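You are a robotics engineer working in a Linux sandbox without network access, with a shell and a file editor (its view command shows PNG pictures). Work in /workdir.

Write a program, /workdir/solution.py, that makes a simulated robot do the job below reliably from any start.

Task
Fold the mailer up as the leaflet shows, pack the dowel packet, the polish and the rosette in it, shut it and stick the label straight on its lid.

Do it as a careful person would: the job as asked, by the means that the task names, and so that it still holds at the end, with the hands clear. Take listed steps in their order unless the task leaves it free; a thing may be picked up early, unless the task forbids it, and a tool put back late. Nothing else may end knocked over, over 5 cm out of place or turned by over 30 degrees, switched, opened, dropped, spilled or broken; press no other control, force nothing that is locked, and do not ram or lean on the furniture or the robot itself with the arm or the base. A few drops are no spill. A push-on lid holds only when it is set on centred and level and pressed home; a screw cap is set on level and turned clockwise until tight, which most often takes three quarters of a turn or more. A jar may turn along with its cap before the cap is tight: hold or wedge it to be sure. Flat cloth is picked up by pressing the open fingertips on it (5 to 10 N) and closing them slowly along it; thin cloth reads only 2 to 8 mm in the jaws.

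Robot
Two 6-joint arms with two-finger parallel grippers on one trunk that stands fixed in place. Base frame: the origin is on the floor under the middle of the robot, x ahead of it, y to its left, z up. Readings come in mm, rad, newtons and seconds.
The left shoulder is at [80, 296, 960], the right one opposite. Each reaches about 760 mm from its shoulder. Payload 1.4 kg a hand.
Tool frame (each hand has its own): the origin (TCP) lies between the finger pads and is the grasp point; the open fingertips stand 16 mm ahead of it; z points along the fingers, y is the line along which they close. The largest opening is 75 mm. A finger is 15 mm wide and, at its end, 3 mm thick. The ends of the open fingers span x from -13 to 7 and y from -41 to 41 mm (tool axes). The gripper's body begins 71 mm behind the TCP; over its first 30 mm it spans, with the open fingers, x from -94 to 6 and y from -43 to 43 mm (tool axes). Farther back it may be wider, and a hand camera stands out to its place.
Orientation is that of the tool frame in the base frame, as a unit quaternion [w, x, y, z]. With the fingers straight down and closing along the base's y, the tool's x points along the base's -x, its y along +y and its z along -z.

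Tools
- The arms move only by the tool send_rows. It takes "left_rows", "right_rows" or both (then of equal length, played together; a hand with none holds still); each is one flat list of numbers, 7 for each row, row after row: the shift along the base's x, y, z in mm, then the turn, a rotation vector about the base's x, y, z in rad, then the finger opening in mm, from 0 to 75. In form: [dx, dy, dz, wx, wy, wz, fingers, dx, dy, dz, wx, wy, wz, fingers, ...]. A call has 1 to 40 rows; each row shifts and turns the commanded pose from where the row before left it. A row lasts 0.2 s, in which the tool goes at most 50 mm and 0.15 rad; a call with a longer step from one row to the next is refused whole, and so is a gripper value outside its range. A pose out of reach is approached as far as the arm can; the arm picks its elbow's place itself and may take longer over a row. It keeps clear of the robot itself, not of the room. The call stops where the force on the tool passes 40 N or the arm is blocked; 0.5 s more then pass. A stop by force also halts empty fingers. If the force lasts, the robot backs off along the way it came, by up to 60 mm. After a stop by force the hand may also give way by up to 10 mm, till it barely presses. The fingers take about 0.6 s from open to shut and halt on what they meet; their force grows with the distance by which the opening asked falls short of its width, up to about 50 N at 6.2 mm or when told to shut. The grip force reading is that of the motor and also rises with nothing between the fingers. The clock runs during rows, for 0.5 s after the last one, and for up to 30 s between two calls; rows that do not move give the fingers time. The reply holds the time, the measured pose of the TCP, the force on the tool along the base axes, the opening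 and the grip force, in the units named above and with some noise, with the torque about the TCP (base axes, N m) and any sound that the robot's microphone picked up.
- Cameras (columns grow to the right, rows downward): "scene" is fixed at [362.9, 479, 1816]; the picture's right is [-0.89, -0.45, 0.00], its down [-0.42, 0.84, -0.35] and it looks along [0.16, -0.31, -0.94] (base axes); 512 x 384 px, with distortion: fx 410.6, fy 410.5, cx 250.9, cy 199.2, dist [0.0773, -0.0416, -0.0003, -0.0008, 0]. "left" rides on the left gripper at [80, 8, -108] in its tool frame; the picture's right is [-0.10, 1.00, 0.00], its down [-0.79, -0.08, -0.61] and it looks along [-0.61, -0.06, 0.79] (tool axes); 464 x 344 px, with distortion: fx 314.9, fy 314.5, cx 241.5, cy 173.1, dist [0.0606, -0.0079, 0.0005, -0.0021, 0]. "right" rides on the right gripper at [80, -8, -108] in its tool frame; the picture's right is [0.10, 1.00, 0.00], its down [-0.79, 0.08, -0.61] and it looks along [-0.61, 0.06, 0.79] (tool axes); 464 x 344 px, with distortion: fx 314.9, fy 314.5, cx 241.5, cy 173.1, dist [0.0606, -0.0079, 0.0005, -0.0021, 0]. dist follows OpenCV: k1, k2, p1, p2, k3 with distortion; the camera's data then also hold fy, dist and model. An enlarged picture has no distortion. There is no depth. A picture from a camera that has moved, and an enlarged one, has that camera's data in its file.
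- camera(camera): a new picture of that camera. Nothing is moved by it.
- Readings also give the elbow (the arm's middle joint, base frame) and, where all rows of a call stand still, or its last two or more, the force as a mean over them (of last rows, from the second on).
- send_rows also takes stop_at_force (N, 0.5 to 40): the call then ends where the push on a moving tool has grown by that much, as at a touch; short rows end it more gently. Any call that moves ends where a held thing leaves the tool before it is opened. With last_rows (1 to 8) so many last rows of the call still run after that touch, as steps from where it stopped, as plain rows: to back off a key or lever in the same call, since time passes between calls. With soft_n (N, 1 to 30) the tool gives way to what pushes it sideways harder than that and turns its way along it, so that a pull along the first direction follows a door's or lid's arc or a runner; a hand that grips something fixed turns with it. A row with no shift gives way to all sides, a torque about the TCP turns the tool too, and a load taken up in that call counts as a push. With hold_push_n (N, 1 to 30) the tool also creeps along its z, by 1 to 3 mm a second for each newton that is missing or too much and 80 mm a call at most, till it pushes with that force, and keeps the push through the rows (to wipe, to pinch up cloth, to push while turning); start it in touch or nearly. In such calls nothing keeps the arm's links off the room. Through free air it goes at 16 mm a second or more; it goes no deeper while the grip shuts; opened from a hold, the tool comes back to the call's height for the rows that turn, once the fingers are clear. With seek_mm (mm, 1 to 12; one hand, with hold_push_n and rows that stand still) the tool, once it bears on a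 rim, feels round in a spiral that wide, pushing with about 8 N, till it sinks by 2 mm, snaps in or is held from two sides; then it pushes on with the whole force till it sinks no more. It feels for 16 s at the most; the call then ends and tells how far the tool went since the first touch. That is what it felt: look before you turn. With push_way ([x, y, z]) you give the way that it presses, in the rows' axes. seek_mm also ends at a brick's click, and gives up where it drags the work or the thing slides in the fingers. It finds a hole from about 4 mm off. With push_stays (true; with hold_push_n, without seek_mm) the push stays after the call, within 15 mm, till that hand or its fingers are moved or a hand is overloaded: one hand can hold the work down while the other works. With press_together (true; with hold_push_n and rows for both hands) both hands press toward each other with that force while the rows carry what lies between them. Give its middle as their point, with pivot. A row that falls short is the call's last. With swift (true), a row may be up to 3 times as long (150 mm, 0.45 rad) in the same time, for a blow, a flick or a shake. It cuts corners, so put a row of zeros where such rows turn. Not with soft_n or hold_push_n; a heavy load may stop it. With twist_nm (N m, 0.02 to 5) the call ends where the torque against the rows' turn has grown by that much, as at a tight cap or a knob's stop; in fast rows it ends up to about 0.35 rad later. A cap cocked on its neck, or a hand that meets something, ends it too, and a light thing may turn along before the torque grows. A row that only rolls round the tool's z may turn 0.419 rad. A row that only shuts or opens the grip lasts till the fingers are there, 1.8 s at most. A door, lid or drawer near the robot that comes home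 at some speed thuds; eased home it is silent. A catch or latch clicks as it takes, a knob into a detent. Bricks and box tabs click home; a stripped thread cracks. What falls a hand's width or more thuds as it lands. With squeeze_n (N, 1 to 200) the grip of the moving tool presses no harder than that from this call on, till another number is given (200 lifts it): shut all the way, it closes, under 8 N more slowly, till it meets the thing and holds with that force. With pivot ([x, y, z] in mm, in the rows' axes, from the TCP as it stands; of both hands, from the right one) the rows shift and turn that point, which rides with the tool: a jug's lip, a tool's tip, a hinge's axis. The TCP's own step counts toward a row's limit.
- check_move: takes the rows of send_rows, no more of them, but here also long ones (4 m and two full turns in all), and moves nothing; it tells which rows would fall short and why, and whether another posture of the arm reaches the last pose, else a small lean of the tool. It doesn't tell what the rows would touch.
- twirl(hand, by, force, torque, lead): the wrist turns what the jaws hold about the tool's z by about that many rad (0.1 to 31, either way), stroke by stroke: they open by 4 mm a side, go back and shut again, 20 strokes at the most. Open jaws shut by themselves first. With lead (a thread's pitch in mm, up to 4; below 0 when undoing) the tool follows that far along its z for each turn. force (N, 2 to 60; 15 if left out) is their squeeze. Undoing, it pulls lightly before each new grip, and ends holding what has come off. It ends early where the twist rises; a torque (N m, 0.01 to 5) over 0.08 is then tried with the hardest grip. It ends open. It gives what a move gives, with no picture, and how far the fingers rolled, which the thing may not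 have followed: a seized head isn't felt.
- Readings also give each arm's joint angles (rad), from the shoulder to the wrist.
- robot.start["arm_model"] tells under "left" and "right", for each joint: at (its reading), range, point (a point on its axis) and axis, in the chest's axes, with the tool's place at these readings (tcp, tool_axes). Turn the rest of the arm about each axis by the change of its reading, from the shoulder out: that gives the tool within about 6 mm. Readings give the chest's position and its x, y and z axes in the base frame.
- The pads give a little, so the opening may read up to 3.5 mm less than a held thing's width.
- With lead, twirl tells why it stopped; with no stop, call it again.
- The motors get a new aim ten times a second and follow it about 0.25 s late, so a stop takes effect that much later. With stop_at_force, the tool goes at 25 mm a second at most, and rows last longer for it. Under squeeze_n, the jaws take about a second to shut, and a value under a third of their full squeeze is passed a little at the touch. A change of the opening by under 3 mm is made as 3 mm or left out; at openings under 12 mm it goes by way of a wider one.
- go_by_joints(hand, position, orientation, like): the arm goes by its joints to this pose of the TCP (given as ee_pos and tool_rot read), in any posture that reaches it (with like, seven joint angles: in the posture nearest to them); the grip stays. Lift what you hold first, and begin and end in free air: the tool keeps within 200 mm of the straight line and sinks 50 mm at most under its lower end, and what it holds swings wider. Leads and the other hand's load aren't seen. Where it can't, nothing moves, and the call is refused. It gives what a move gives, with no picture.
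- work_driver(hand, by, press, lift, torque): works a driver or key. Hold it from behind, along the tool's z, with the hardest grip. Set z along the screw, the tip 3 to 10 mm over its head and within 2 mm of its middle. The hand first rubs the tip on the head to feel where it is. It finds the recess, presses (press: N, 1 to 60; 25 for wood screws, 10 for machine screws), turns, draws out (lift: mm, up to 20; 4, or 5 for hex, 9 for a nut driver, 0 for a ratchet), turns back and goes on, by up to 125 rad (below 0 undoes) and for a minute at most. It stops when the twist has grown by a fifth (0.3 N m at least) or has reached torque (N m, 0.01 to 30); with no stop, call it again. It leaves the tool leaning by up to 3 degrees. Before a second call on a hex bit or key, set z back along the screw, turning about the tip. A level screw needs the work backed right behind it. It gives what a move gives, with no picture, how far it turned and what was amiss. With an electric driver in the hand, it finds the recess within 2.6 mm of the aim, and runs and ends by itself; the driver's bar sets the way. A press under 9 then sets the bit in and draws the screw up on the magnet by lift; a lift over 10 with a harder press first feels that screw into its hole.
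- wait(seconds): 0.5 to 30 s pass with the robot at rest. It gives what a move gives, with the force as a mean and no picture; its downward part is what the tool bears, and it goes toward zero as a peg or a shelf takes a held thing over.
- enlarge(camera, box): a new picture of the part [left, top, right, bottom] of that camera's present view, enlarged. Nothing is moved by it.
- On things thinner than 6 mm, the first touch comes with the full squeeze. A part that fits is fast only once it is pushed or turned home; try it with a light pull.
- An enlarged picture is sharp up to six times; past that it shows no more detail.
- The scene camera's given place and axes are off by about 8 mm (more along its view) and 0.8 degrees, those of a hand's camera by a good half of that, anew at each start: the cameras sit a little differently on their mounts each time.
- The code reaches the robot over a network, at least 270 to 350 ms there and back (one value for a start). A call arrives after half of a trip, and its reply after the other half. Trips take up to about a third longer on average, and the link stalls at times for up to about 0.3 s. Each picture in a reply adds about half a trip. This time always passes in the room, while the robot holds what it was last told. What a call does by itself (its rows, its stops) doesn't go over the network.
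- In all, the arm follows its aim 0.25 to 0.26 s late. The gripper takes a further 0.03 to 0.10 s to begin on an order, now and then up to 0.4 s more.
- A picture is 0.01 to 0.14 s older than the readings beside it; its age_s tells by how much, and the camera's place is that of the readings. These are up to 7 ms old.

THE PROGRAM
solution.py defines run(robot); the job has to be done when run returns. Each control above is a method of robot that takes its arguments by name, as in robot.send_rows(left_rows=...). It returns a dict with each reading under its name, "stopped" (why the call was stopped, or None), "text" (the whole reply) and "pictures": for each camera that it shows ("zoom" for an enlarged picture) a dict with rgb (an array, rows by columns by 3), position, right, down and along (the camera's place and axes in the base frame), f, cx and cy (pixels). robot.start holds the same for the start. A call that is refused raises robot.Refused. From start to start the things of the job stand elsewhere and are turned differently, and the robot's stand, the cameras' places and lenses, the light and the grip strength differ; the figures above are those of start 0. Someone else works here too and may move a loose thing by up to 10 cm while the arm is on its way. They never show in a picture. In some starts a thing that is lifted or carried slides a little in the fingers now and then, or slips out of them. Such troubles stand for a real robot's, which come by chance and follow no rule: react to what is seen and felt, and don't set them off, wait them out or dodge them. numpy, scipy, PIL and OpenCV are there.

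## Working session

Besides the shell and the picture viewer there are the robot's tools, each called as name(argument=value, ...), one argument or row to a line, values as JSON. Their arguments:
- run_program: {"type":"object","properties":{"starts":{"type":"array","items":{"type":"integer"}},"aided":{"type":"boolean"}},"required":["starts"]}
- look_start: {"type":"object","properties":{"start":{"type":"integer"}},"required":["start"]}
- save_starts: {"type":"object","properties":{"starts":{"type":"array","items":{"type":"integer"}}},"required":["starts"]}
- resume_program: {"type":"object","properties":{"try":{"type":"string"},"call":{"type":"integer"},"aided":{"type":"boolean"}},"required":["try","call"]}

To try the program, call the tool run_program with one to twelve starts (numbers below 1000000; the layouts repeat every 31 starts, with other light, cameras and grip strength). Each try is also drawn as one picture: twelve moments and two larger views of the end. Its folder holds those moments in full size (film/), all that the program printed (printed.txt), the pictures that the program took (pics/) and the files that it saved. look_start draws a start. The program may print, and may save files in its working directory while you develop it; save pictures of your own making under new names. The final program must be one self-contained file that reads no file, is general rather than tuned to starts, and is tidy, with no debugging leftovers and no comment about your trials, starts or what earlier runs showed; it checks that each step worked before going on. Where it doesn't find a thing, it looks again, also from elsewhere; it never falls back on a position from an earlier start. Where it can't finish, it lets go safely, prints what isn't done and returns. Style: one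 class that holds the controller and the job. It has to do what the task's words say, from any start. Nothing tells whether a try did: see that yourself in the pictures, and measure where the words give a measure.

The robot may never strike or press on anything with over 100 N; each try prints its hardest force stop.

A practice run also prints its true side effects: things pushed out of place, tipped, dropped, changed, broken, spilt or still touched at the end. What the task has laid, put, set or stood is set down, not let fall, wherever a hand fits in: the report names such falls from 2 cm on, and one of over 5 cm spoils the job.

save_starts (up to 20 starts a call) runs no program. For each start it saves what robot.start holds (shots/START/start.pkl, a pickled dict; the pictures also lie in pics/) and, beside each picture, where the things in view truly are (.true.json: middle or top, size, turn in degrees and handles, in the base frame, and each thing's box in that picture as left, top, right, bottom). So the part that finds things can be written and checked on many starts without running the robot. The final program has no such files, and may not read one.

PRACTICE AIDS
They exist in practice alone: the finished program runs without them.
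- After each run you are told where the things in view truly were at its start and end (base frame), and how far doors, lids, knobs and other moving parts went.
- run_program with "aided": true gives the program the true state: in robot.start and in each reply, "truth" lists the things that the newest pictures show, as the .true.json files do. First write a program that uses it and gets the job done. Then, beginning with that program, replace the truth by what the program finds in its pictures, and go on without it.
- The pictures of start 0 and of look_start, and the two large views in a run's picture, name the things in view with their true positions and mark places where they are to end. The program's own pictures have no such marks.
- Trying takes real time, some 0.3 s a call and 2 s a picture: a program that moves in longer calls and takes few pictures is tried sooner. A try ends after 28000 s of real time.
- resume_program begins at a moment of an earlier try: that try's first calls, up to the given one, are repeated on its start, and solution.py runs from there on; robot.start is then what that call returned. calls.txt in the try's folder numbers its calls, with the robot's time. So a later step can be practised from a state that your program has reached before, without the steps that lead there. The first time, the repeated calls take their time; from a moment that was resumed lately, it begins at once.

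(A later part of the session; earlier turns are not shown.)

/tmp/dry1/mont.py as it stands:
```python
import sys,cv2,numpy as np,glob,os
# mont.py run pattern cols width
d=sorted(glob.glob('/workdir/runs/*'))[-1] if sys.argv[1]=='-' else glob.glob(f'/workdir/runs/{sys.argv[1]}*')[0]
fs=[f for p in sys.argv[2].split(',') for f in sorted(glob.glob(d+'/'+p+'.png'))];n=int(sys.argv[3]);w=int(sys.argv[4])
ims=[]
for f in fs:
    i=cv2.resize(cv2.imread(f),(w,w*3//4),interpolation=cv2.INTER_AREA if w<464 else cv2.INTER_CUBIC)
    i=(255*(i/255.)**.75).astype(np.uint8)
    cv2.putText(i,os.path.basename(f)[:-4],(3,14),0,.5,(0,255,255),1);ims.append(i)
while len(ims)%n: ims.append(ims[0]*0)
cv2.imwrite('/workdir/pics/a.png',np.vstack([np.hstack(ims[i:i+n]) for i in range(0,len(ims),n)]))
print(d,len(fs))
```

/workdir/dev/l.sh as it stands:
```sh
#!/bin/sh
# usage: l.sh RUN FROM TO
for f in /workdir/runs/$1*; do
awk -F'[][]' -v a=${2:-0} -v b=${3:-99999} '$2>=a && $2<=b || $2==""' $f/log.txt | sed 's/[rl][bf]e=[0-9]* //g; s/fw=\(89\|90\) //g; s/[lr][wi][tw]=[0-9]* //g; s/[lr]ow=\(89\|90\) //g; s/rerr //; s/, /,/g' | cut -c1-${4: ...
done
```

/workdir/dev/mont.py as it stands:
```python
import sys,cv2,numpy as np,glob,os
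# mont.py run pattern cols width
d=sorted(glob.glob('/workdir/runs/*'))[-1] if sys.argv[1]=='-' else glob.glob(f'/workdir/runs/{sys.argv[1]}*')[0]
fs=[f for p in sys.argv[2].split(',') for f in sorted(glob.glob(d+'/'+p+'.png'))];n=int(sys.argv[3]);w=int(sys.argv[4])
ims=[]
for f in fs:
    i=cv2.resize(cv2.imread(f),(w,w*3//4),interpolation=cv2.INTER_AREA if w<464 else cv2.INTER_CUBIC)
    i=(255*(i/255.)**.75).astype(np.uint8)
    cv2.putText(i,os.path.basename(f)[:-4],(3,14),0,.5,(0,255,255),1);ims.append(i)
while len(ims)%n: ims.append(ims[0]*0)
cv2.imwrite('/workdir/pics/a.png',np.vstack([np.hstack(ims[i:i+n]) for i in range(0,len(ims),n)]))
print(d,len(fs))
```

```bash
cd /workdir/dev; ./l.sh 089 0 99999 330
```

```text
[1144] label right (0.0,1,[52,0,-1]) 15.0 (array([ 581.38549805,-162.39710999, 815.        ]),np.float64(-150.38050842285156)) {'name': 'label','centre': [587.0,-159.0,815.0],'size': [60.0,80.0,0.0],'yaw': -59.0,'tilt': 0,'foot_top_z': [815.0,816.0]}
[1158] near (array([ 581.38549805,-162.39710999, 815.        ]),np.float64(-150.38050842285156))
[1164] STOPPED stopped in row 3 (right hand): the force on the tool passed its limit at 40 N (the readings are from after the stop); the commanded pose is now the measured one
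[1164] pinched r tipM [249.5,210.0,82.1] err [0.0,0.0,0.0] 0.0 F [-0.5,0.2,0.4] g 0.3
[1165] peeled r tipM [244.3,218.0,150.7] err [5.2,-4.5,-9.3] 1.5 F [0.4,0.8,-1.1] g 0.3
[1166] MARK STEP take the label t 3320.8
[1168] refine right [-0.8,-2.7,3.4] 191.5 282
[1173] held label 66.3 -0.9 -0.5 60.0
[1175] peek bw=91 rw=93 lw=88 l=91 t=88 | in ([402.0,110.0,743.0],-99.0)
[1180] peek bw=91 rw=93 lw=88 l=91 t=88 | in ([402.0,110.0,743.0],-99.0)
[1183] MARK STEP lay it on the lid t 3357.9
[1187] match 1 0.0 -227.2 []
[1189] match 2 0.2 -487.0 []
[1191] match 3 0.0 -717.8 []
[1193] match 4 0.0 -976.6 []
[1195] match 5 0.0 -1239.3 []
[1195] FAILURE the mailer cannot be made out ['press_label','label_on_lid','check','inspect']
[1198] match 1 0.0 -226.4 []
[1200] match 2 0.0 -478.5 []
[1202] match 3 0.0 -730.6 []
[1204] match 4 0.0 -1020.8 []
[1206] match 5 0.0 -1279.8 []
[1206] FAILURE the mailer cannot be made out ['check','inspect']
[1209] match 1 0.0 -226.4 []
[1211] match 2 4.3 -322.4 []
[1213] match 3 7.7 -429.7 []
[1216] match 4 3.4 -624.0 []
[1218] match 5 2.8 -956.3 []
[1218] FAILURE the mailer cannot be made out ['check','inspect']
[1221] match 1 0.0 -227.4 []
[1223] match 2 0.7 -462.2 []
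[1225] match 3 0.4 -829.1 []
[1227] match 4 0.3 -1135.5 []
[1229] match 5 0.0 -1364.1 []
[1229] FAILURE the mailer cannot be made out ['check','inspect']
[1232] match 1 0.0 -228.0 []
[1234] match 2 0.0 -479.9 []
[1236] match 3 0.1 -741.7 []
[1238] match 4 0.0 -1059.6 []
[1240] match 5 0.0 -1329.4 []
[1240] FAILURE the mailer cannot be made out ['check','inspect']
[1243] match 1 0.0 -226.1 []
[1245] match 2 0.1 -450.5 []
[1247] match 3 0.0 -706.7 []
[1249] match 4 0.0 -1002.3 []
[1251] match 5 0.1 -1220.1 []
[1251] FAILURE the mailer cannot be made out ['check','inspect']
[1251] Traceback (most recent call last):
  File "/workdir/dev/wrap.py",line 82,in go_on
    s.persist(step);s.mark('STEP '+name)
    ~~~~~~~~~^^^^^^
  File "/workdir/dev/job.py",line 2574,in persist
    raise failure
  File "/workdir/dev/job.py",line 2565,in persist
    self.check()
    ~~~~~~~~~~^^
  File "/workdir/dev/wrap.py",line 95,in check
    t=time.process_time();s.inspect(*outcomes);s.say('seen',s.place,' '.join(f'{short(n)}={a:.0f}' for n,a in s.angles.items() if abs(a)>.5),'| true',s.tang(),s.tplace(),round(time.process_time()-t,1))
                          ~~~~~~~~~^^^^^^^^^^^
  File "/workdir/dev/job.py",line 1331,in inspect
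    raise Failure("the mailer cannot be made out")
job.Failure: the mailer cannot be made out
```

```bash
cd /workdir/dev; ls ../runs/089*/ | grep png | head -16| tr '\n' ' '; python3 mont.py 089 'p1166s,p1168r,p1173s,p1175s,p1180s,p1187s' 3 512; sed -n '1140,1188p' ../runs/089*/calls.txt | cut -c1-170
```

```text
film.png p1143s.png p1144s.png p1146r.png p1148r.png p1150r.png p1152r.png p1154r.png p1156r.png p1158r.png p1166s.png p1168r.png p1173s.png p1175s.png p1180s.png p1186s.png /workdir/runs/089_start20 6
1140 3257.5 s camera
1141 3266.6 s send_rows
1142 3268.1 s send_rows
1143 3268.4 s camera
1144 3269.1 s enlarge
1145 3274.8 s send_rows
1146 3275.1 s camera
1147 3277.7 s send_rows
1148 3278.0 s camera
1149 3281.7 s send_rows
1150 3281.9 s camera
1151 3285.0 s send_rows
1152 3285.3 s camera
1153 3288.6 s send_rows
1154 3288.9 s camera
1155 3292.6 s send_rows
1156 3293.0 s camera
1157 3296.4 s send_rows
1158 3296.7 s camera
1159 3305.8 s send_rows
1160 3307.1 s send_rows
1161 3309.7 s send_rows
1162 3312.1 s send_rows
1163 3313.7 s send_rows
1164 3315.2 s send_rows
1165 3320.8 s send_rows
1166 3321.2 s enlarge
1167 3327.8 s send_rows
1168 3328.2 s camera
1169 3330.8 s send_rows
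1170 3332.6 s send_rows
1171 3334.3 s send_rows
1172 3335.9 s send_rows
1173 3336.4 s enlarge
1174 3338.5 s send_rows
1175 3338.9 s enlarge
1176 3341.9 s send_rows
1177 3344.6 s send_rows
1178 3346.8 s send_rows
1179 3348.6 s send_rows
1180 3348.9 s enlarge
1181 3351.7 s send_rows
1182 3355.5 s send_rows
1183 3357.9 s send_rows
1184 3366.8 s send_rows
1185 3369.2 s send_rows
1186 3369.5 s enlarge
1187 3370.0 s enlarge
1188 3381.4 s send_rows
```

View /workdir/pics/a.png

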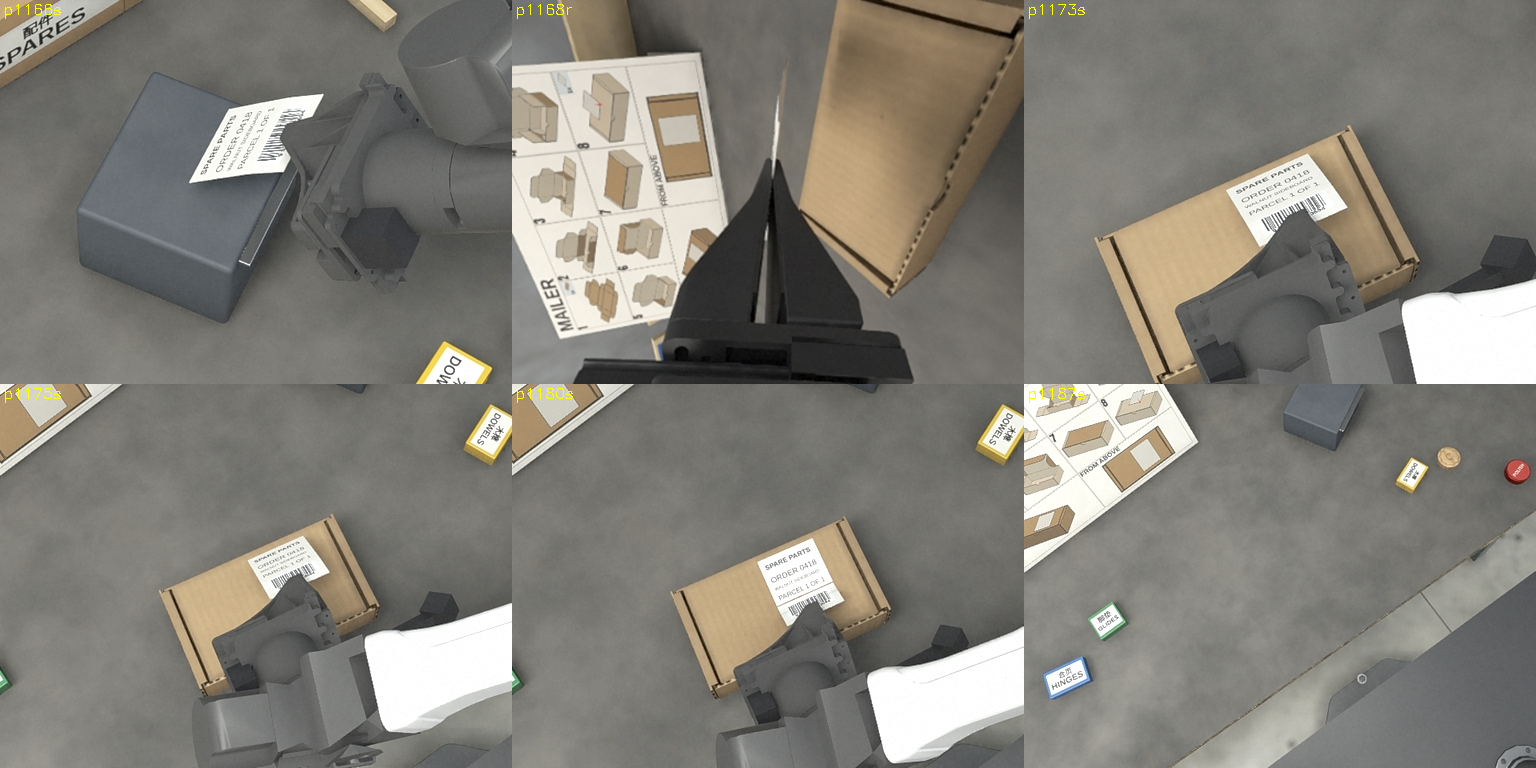

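View /workdir/runs/089_start20/film.png

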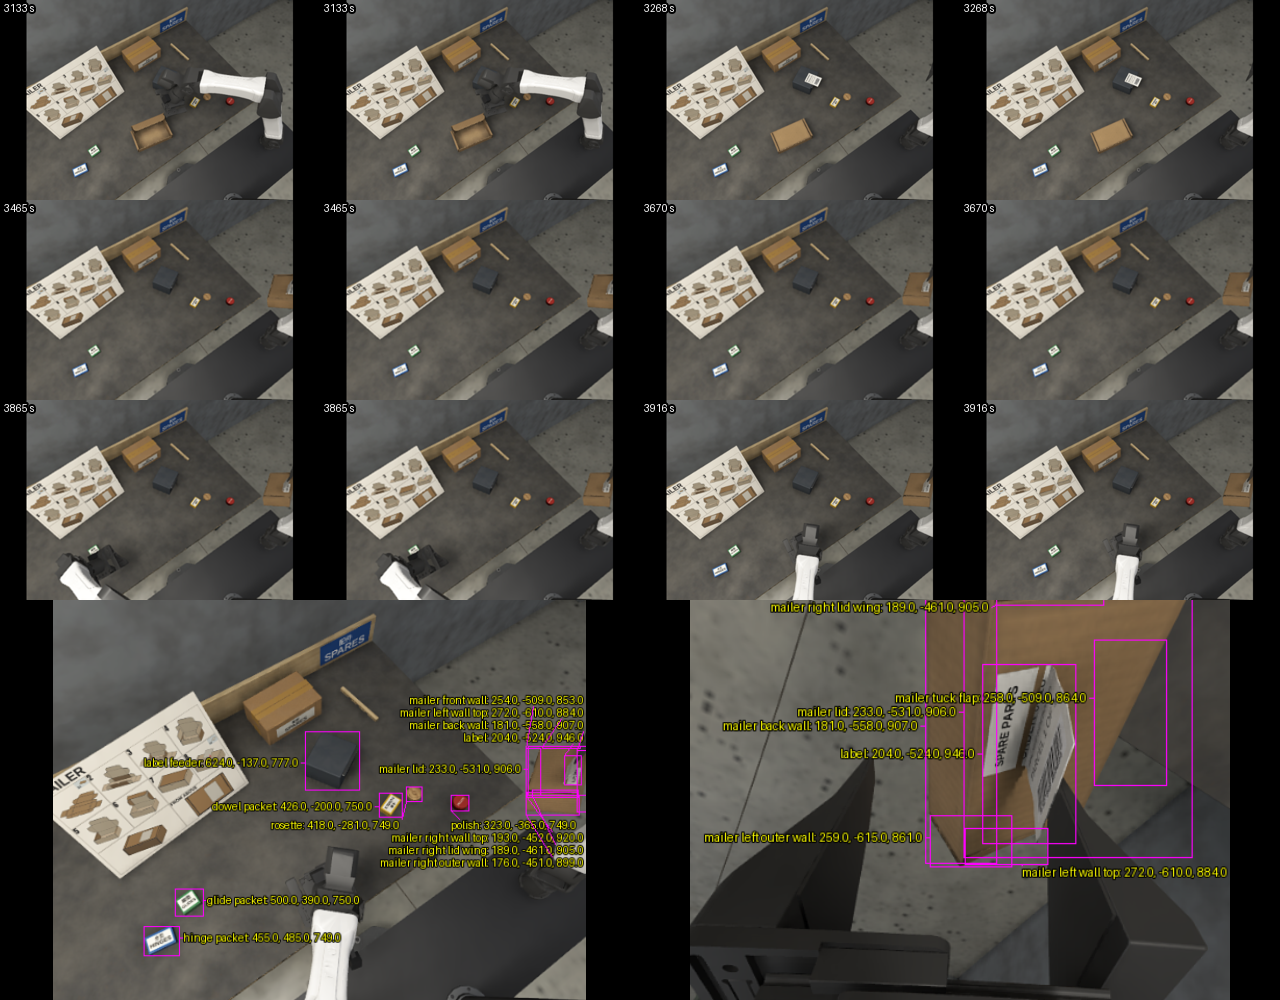

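```bash
cd /workdir/dev; grep -l "peeled" ../runs/*/log.txt; for f in $(grep -l "peeled" ../runs/*/log.txt | head -3); do echo $f; grep -A14 -B3 "pinched.* g 0\.[0-9]" $f | cut -c1-190 | head -30; done; python3 mont.py 089 'p1144s,p1146r,p1148r' 3 512
```

```text
../runs/070_start20/log.txt
../runs/089_start20/log.txt
../runs/070_start20/log.txt
../runs/089_start20/log.txt
[1144] label right (0.0, 1, [52, 0, -1]) 15.0 (array([ 581.38549805, -162.39710999,  815.        ]), np.float64(-150.38050842285156)) {'name': 'label', 'centre': [587.0, -159.0, 815.0], 'siz
[1158] near (array([ 581.38549805, -162.39710999,  815.        ]), np.float64(-150.38050842285156))
[1164] STOPPED stopped in row 3 (right hand): the force on the tool passed its limit at 40 N (the readings are from after the stop); the commanded pose is now the measured one
[1164] pinched r tipM [249.5, 210.0, 82.1] err [0.0, 0.0, 0.0] rerr 0.0 F [-0.5, 0.2, 0.4] g 0.3
[1165] peeled r tipM [244.3, 218.0, 150.7] err [5.2, -4.5, -9.3] rerr 1.5 F [0.4, 0.8, -1.1] g 0.3
[1166] MARK STEP take the label t 3320.8
[1168] refine right [-0.8, -2.7, 3.4] 191.5 282
[1173] held label 66.3 -0.9 -0.5 60.0
[1175] peek rfe=89 fw=89 row=89 rwt=79 riw=99 bw=91 rw=93 lwt=89 lw=88 l=91 t=88 | in ([402.0, 110.0, 743.0], -99.0)
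[1180] peek rfe=89 fw=89 row=89 rwt=79 riw=99 bw=91 rw=93 lwt=89 lw=88 l=91 t=88 | in ([402.0, 110.0, 743.0], -99.0)
[1183] MARK STEP lay it on the lid t 3357.9
[1187] match 1 0.0 -227.2 []
[1189] match 2 0.2 -487.0 []
[1191] match 3 0.0 -717.8 []
[1193] match 4 0.0 -976.6 []
[1195] match 5 0.0 -1239.3 []
[1195] FAILURE the mailer cannot be made out ['press_label', 'label_on_lid', 'check', 'inspect']
[1198] match 1 0.0 -226.4 []
/workdir/runs/089_start20 3
```

View /workdir/pics/a.png

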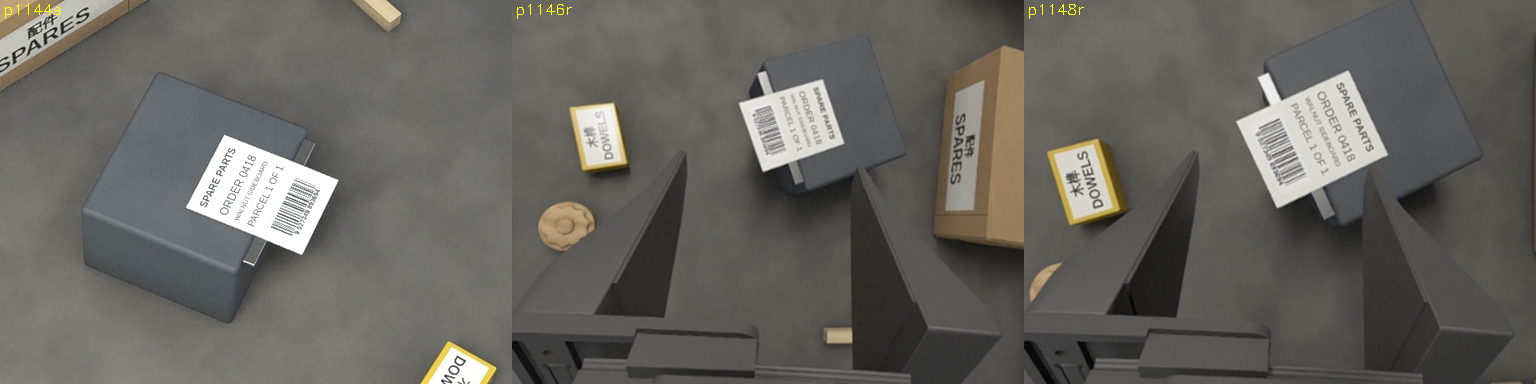

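```bash
cd /workdir/dev; cut -c1-260 ../runs/070_start20/log.txt | head -50; ls ../runs/070_start20 | tr '\n' ' '
```

```text
[4] sight True [454.9, 86.4, -108.3]
[26] survey left 10 30.5 True
[47] survey right 10 91.3 True
[50] match 1 99.5 625.3 []
[50] seen [453.7, 89.4, -108.3]  | true  (([456.0, 92.0, 743.0], -108.0), ([453.0, 93.0, 741.0], -108.0)) 0.1
[50] room 250.0 -542.0 ([584.9, -162.9, 815.0], np.float64(-150.1)) {'polish': ([321.2, -365.6, 749.5], 0), 'dowel packet': ([426.9, -200.4, 749.5], 102), 'rosette': ([415.1, -279.0, 749.5], 0)} 23888
[50] true {'dowel packet': ([427.0, -198.0, 750.0], 113.0), 'polish': ([323.0, -365.0, 749.0], -75.0), 'rosette': ([418.0, -281.0, 749.0], 3.0), 'label': ([587.0, -159.0, 815.0], -59.0)}
[50] MARK ready t 157.0
[52] near (array([ 581.36724854, -165.4360199 ,  815.        ]), np.float64(-150.0963363647461)) {'name': 'label', 'centre': [587.0, -159.0, 815.0], 'size': [60.0, 80.0, 0.0], 'yaw': -59.0, 'tilt': 0, 'foot_top_z': [815.0, 816.0]}
[52] flip 1
[59] before {'name': 'label', 'centre': [587.0, -159.0, 815.0], 'size': [60.0, 80.0, 0.0], 'yaw': -59.0, 'tilt': 0, 'foot_top_z': [815.0, 816.0]} tip [531.5, -192.9, 813.9] F [-0.3, 0.2, 0.6] g 34.1
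[61] round {'name': 'label', 'centre': [587.0, -159.0, 815.0], 'size': [60.0, 80.0, 0.0], 'yaw': -59.0, 'tilt': 0, 'foot_top_z': [815.0, 816.0]} tip [557.8, -178.6, 814.3] F [-1.1, 0.4, 1.1] g 34.1
[65] closed {'name': 'label', 'centre': [596.0, -156.0, 823.0], 'size': [60.0, 80.0, 0.0], 'yaw': -60.0, 'tilt': 0, 'foot_top_z': [815.0, 832.0]} tip [565.9, -176.1, 823.8] F [-3.2, -2.2, 3.3] g 0.3
[67] MARK gripped t 199.4
[69] peel 45 {'name': 'label', 'centre': [596.0, -155.0, 827.0], 'size': [60.0, 80.0, 0.0], 'yaw': -60.0, 'tilt': 15, 'foot_top_z': [815.0, 839.0]} tip [566.0, -174.3, 833.7] F [0.2, 0.4, -1.6] g 0.3
[73] peel 65 {'name': 'label', 'centre': [599.0, -152.0, 834.0], 'size': [60.0, 80.0, 0.0], 'yaw': -60.0, 'tilt': 27, 'foot_top_z': [815.0, 853.0]} tip [570.9, -171.2, 847.7] F [0.1, 0.0, -1.6] g 0.3
[77] peel 85 {'name': 'label', 'centre': [600.0, -152.0, 841.0], 'size': [60.0, 80.0, 0.0], 'yaw': -60.0, 'tilt': 41, 'foot_top_z': [815.0, 867.0]} tip [575.7, -168.6, 861.7] F [0.3, -0.2, -1.6] g 0.3
[81] up {'name': 'label', 'centre': [600.0, -151.0, 874.0], 'size': [60.0, 80.0, 0.0], 'yaw': -60.0, 'tilt': 43, 'foot_top_z': [847.0, 902.0]} tip [576.5, -167.6, 896.1] F [-0.3, -0.3, -1.4] g 0.3
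[83] MARK peeled t 215.5
[84] target centre [446.6, 82.4, 743.0] 44.7
[90] hover {'name': 'label', 'centre': [454.0, 93.0, 780.0], 'size': [60.0, 80.0, 0.0], 'yaw': -45.0, 'tilt': 43, 'foot_top_z': [753.0, 807.0]} tip [437.6, 72.7, 798.0] F [-0.5, -1.1, -1.4] g 0.3
[94] lay 38 {'name': 'label', 'centre': [454.0, 96.0, 768.0], 'size': [60.0, 80.0, 0.0], 'yaw': -45.0, 'tilt': 38, 'foot_top_z': [743.0, 793.0]} tip [436.2, 74.1, 783.0] F [-0.3, -1.0, 1.1] g 0.3
[98] lay 22.8 {'name': 'label', 'centre': [452.0, 93.0, 761.0], 'size': [60.0, 80.0, 0.0], 'yaw': -45.0, 'tilt': 24, 'foot_top_z': [743.0, 778.0]} tip [431.5, 68.7, 768.3] F [-0.1, 0.3, 0.8] g 0.3
[102] lay 11.4 {'name': 'label', 'centre': [452.0, 90.0, 755.0], 'size': [60.0, 80.0, 0.0], 'yaw': -46.0, 'tilt': 10, 'foot_top_z': [743.0, 767.0]} tip [429.7, 64.6, 756.6] F [0.5, 0.1, 1.7] g 0.3
[106] lay 3 {'name': 'label', 'centre': [453.0, 91.0, 751.0], 'size': [60.0, 80.0, 0.0], 'yaw': -46.0, 'tilt': 0, 'foot_top_z': [743.0, 760.0]} tip [430.2, 64.9, 749.9] F [-1.5, -0.4, 1.9] g 0.3
[108] MARK laid t 256.9
[110] open {'name': 'label', 'centre': [450.0, 90.0, 748.0], 'size': [60.0, 80.0, 0.0], 'yaw': -46.0, 'tilt': 0, 'foot_top_z': [743.0, 752.0]} tip [429.9, 66.6, 749.5] F [0.0, -0.1, -1.5] g 15.8
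[114] back 12 {'name': 'label', 'centre': [449.0, 89.0, 743.0], 'size': [60.0, 80.0, 0.0], 'yaw': -46.0, 'tilt': 0, 'foot_top_z': [743.0, 744.0]} tip [420.9, 58.3, 748.8] F [0.7, 1.1, -1.8] g 15.8
[118] back 30 {'name': 'label', 'centre': [448.0, 88.0, 743.0], 'size': [60.0, 80.0, 0.0], 'yaw': -46.0, 'tilt': 0, 'foot_top_z': [743.0, 744.0]} tip [409.1, 46.0, 748.9] F [-0.1, 1.8, -2.1] g 15.8
[122] away {'name': 'label', 'centre': [448.0, 88.0, 743.0], 'size': [60.0, 80.0, 0.0], 'yaw': -46.0, 'tilt': 0, 'foot_top_z': [743.0, 744.0]} tip [392.9, 28.8, 796.0] F [0.4, -0.3, -1.5] g 15.8
[124] MARK left t 273.4
calls.txt film film.png log.txt p0003s.pic p0003s.png p0004s.pic p0004s.png p0005s.pic p0005s.png p0007l.pic p0007l.png p0009l.pic p0009l.png p0011l.pic p0011l.png p0013l.pic p0013l.png p0015l.pic p0015l.png p0018l.pic p0018l.png p0020l.pic p0020l.png p0022l.pic p0022l.png p0024l.pic p0024l.png p0026l.pic p0026l.png p0029r.pic p0029r.png p0031r.pic p0031r.png p0033r.pic p0033r.png p0035r.pic p0035r.png p0037r.pic p0037r.png p0039r.pic p0039r.png p0041r.pic p0041r.png p0043r.pic p0043r.png p0045r.pic p0045r.png p0047r.pic p0047r.png p0049s.pic p0049s.png p0050s.pic p0050s.png p0052r.pic p0052r.png p0059s.pic p0059s.png p0061s.pic p0061s.png p0062l.pic p0062l.png p0063l.pic p0063l.png p0065s.pic p0065s.png p0066l.pic p0066l.png p0067l.pic p0067l.png p0069s.pic p0069s.png p0070l.pic p0070l.png p0071l.pic p0071l.png p0073s.pic p0073s.png p0074l.pic p0074l.png p0075l.pic p0075l.png p0077s.pic p0077s.png p0078l.pic p0078l.png p0079l.pic p0079l.png p0081s.pic p0081s.png p0082l.pic p0082l.png p0083l.pic p0083l.png p0090s.pic p0090s.png p0091l.pic p0091l.png p0092l.pic p0092l.png p0094s.pic p0094s.png p0095l.pic p0095l.png p0096l.pic p0096l.png p0098s.pic p0098s.png p0099l.pic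 p0099l.png p0100l.pic p0100l.png p0102s.pic p0102s.png p0103l.pic p0103l.png p0104l.pic p0104l.png p0106s.pic p0106s.png p0107l.pic p0107l.png p0108l.pic p0108l.png p0110s.pic p0110s.png p0111l.pic p0111l.png p0112l.pic p0112l.png p0114s.pic p0114s.png p0115l.pic p0115l.png p0116l.pic p0116l.png p0118s.pic p0118s.png p0119l.pic p0119l.png p0120l.pic p0120l.png p0122s.pic p0122s.png p0123l.pic p0123l.png p0124l.pic p0124l.png pics printed.txt solution.py st_108.pkl st_124.pkl st_50.pkl st_67.pkl st_83.pkl 
```

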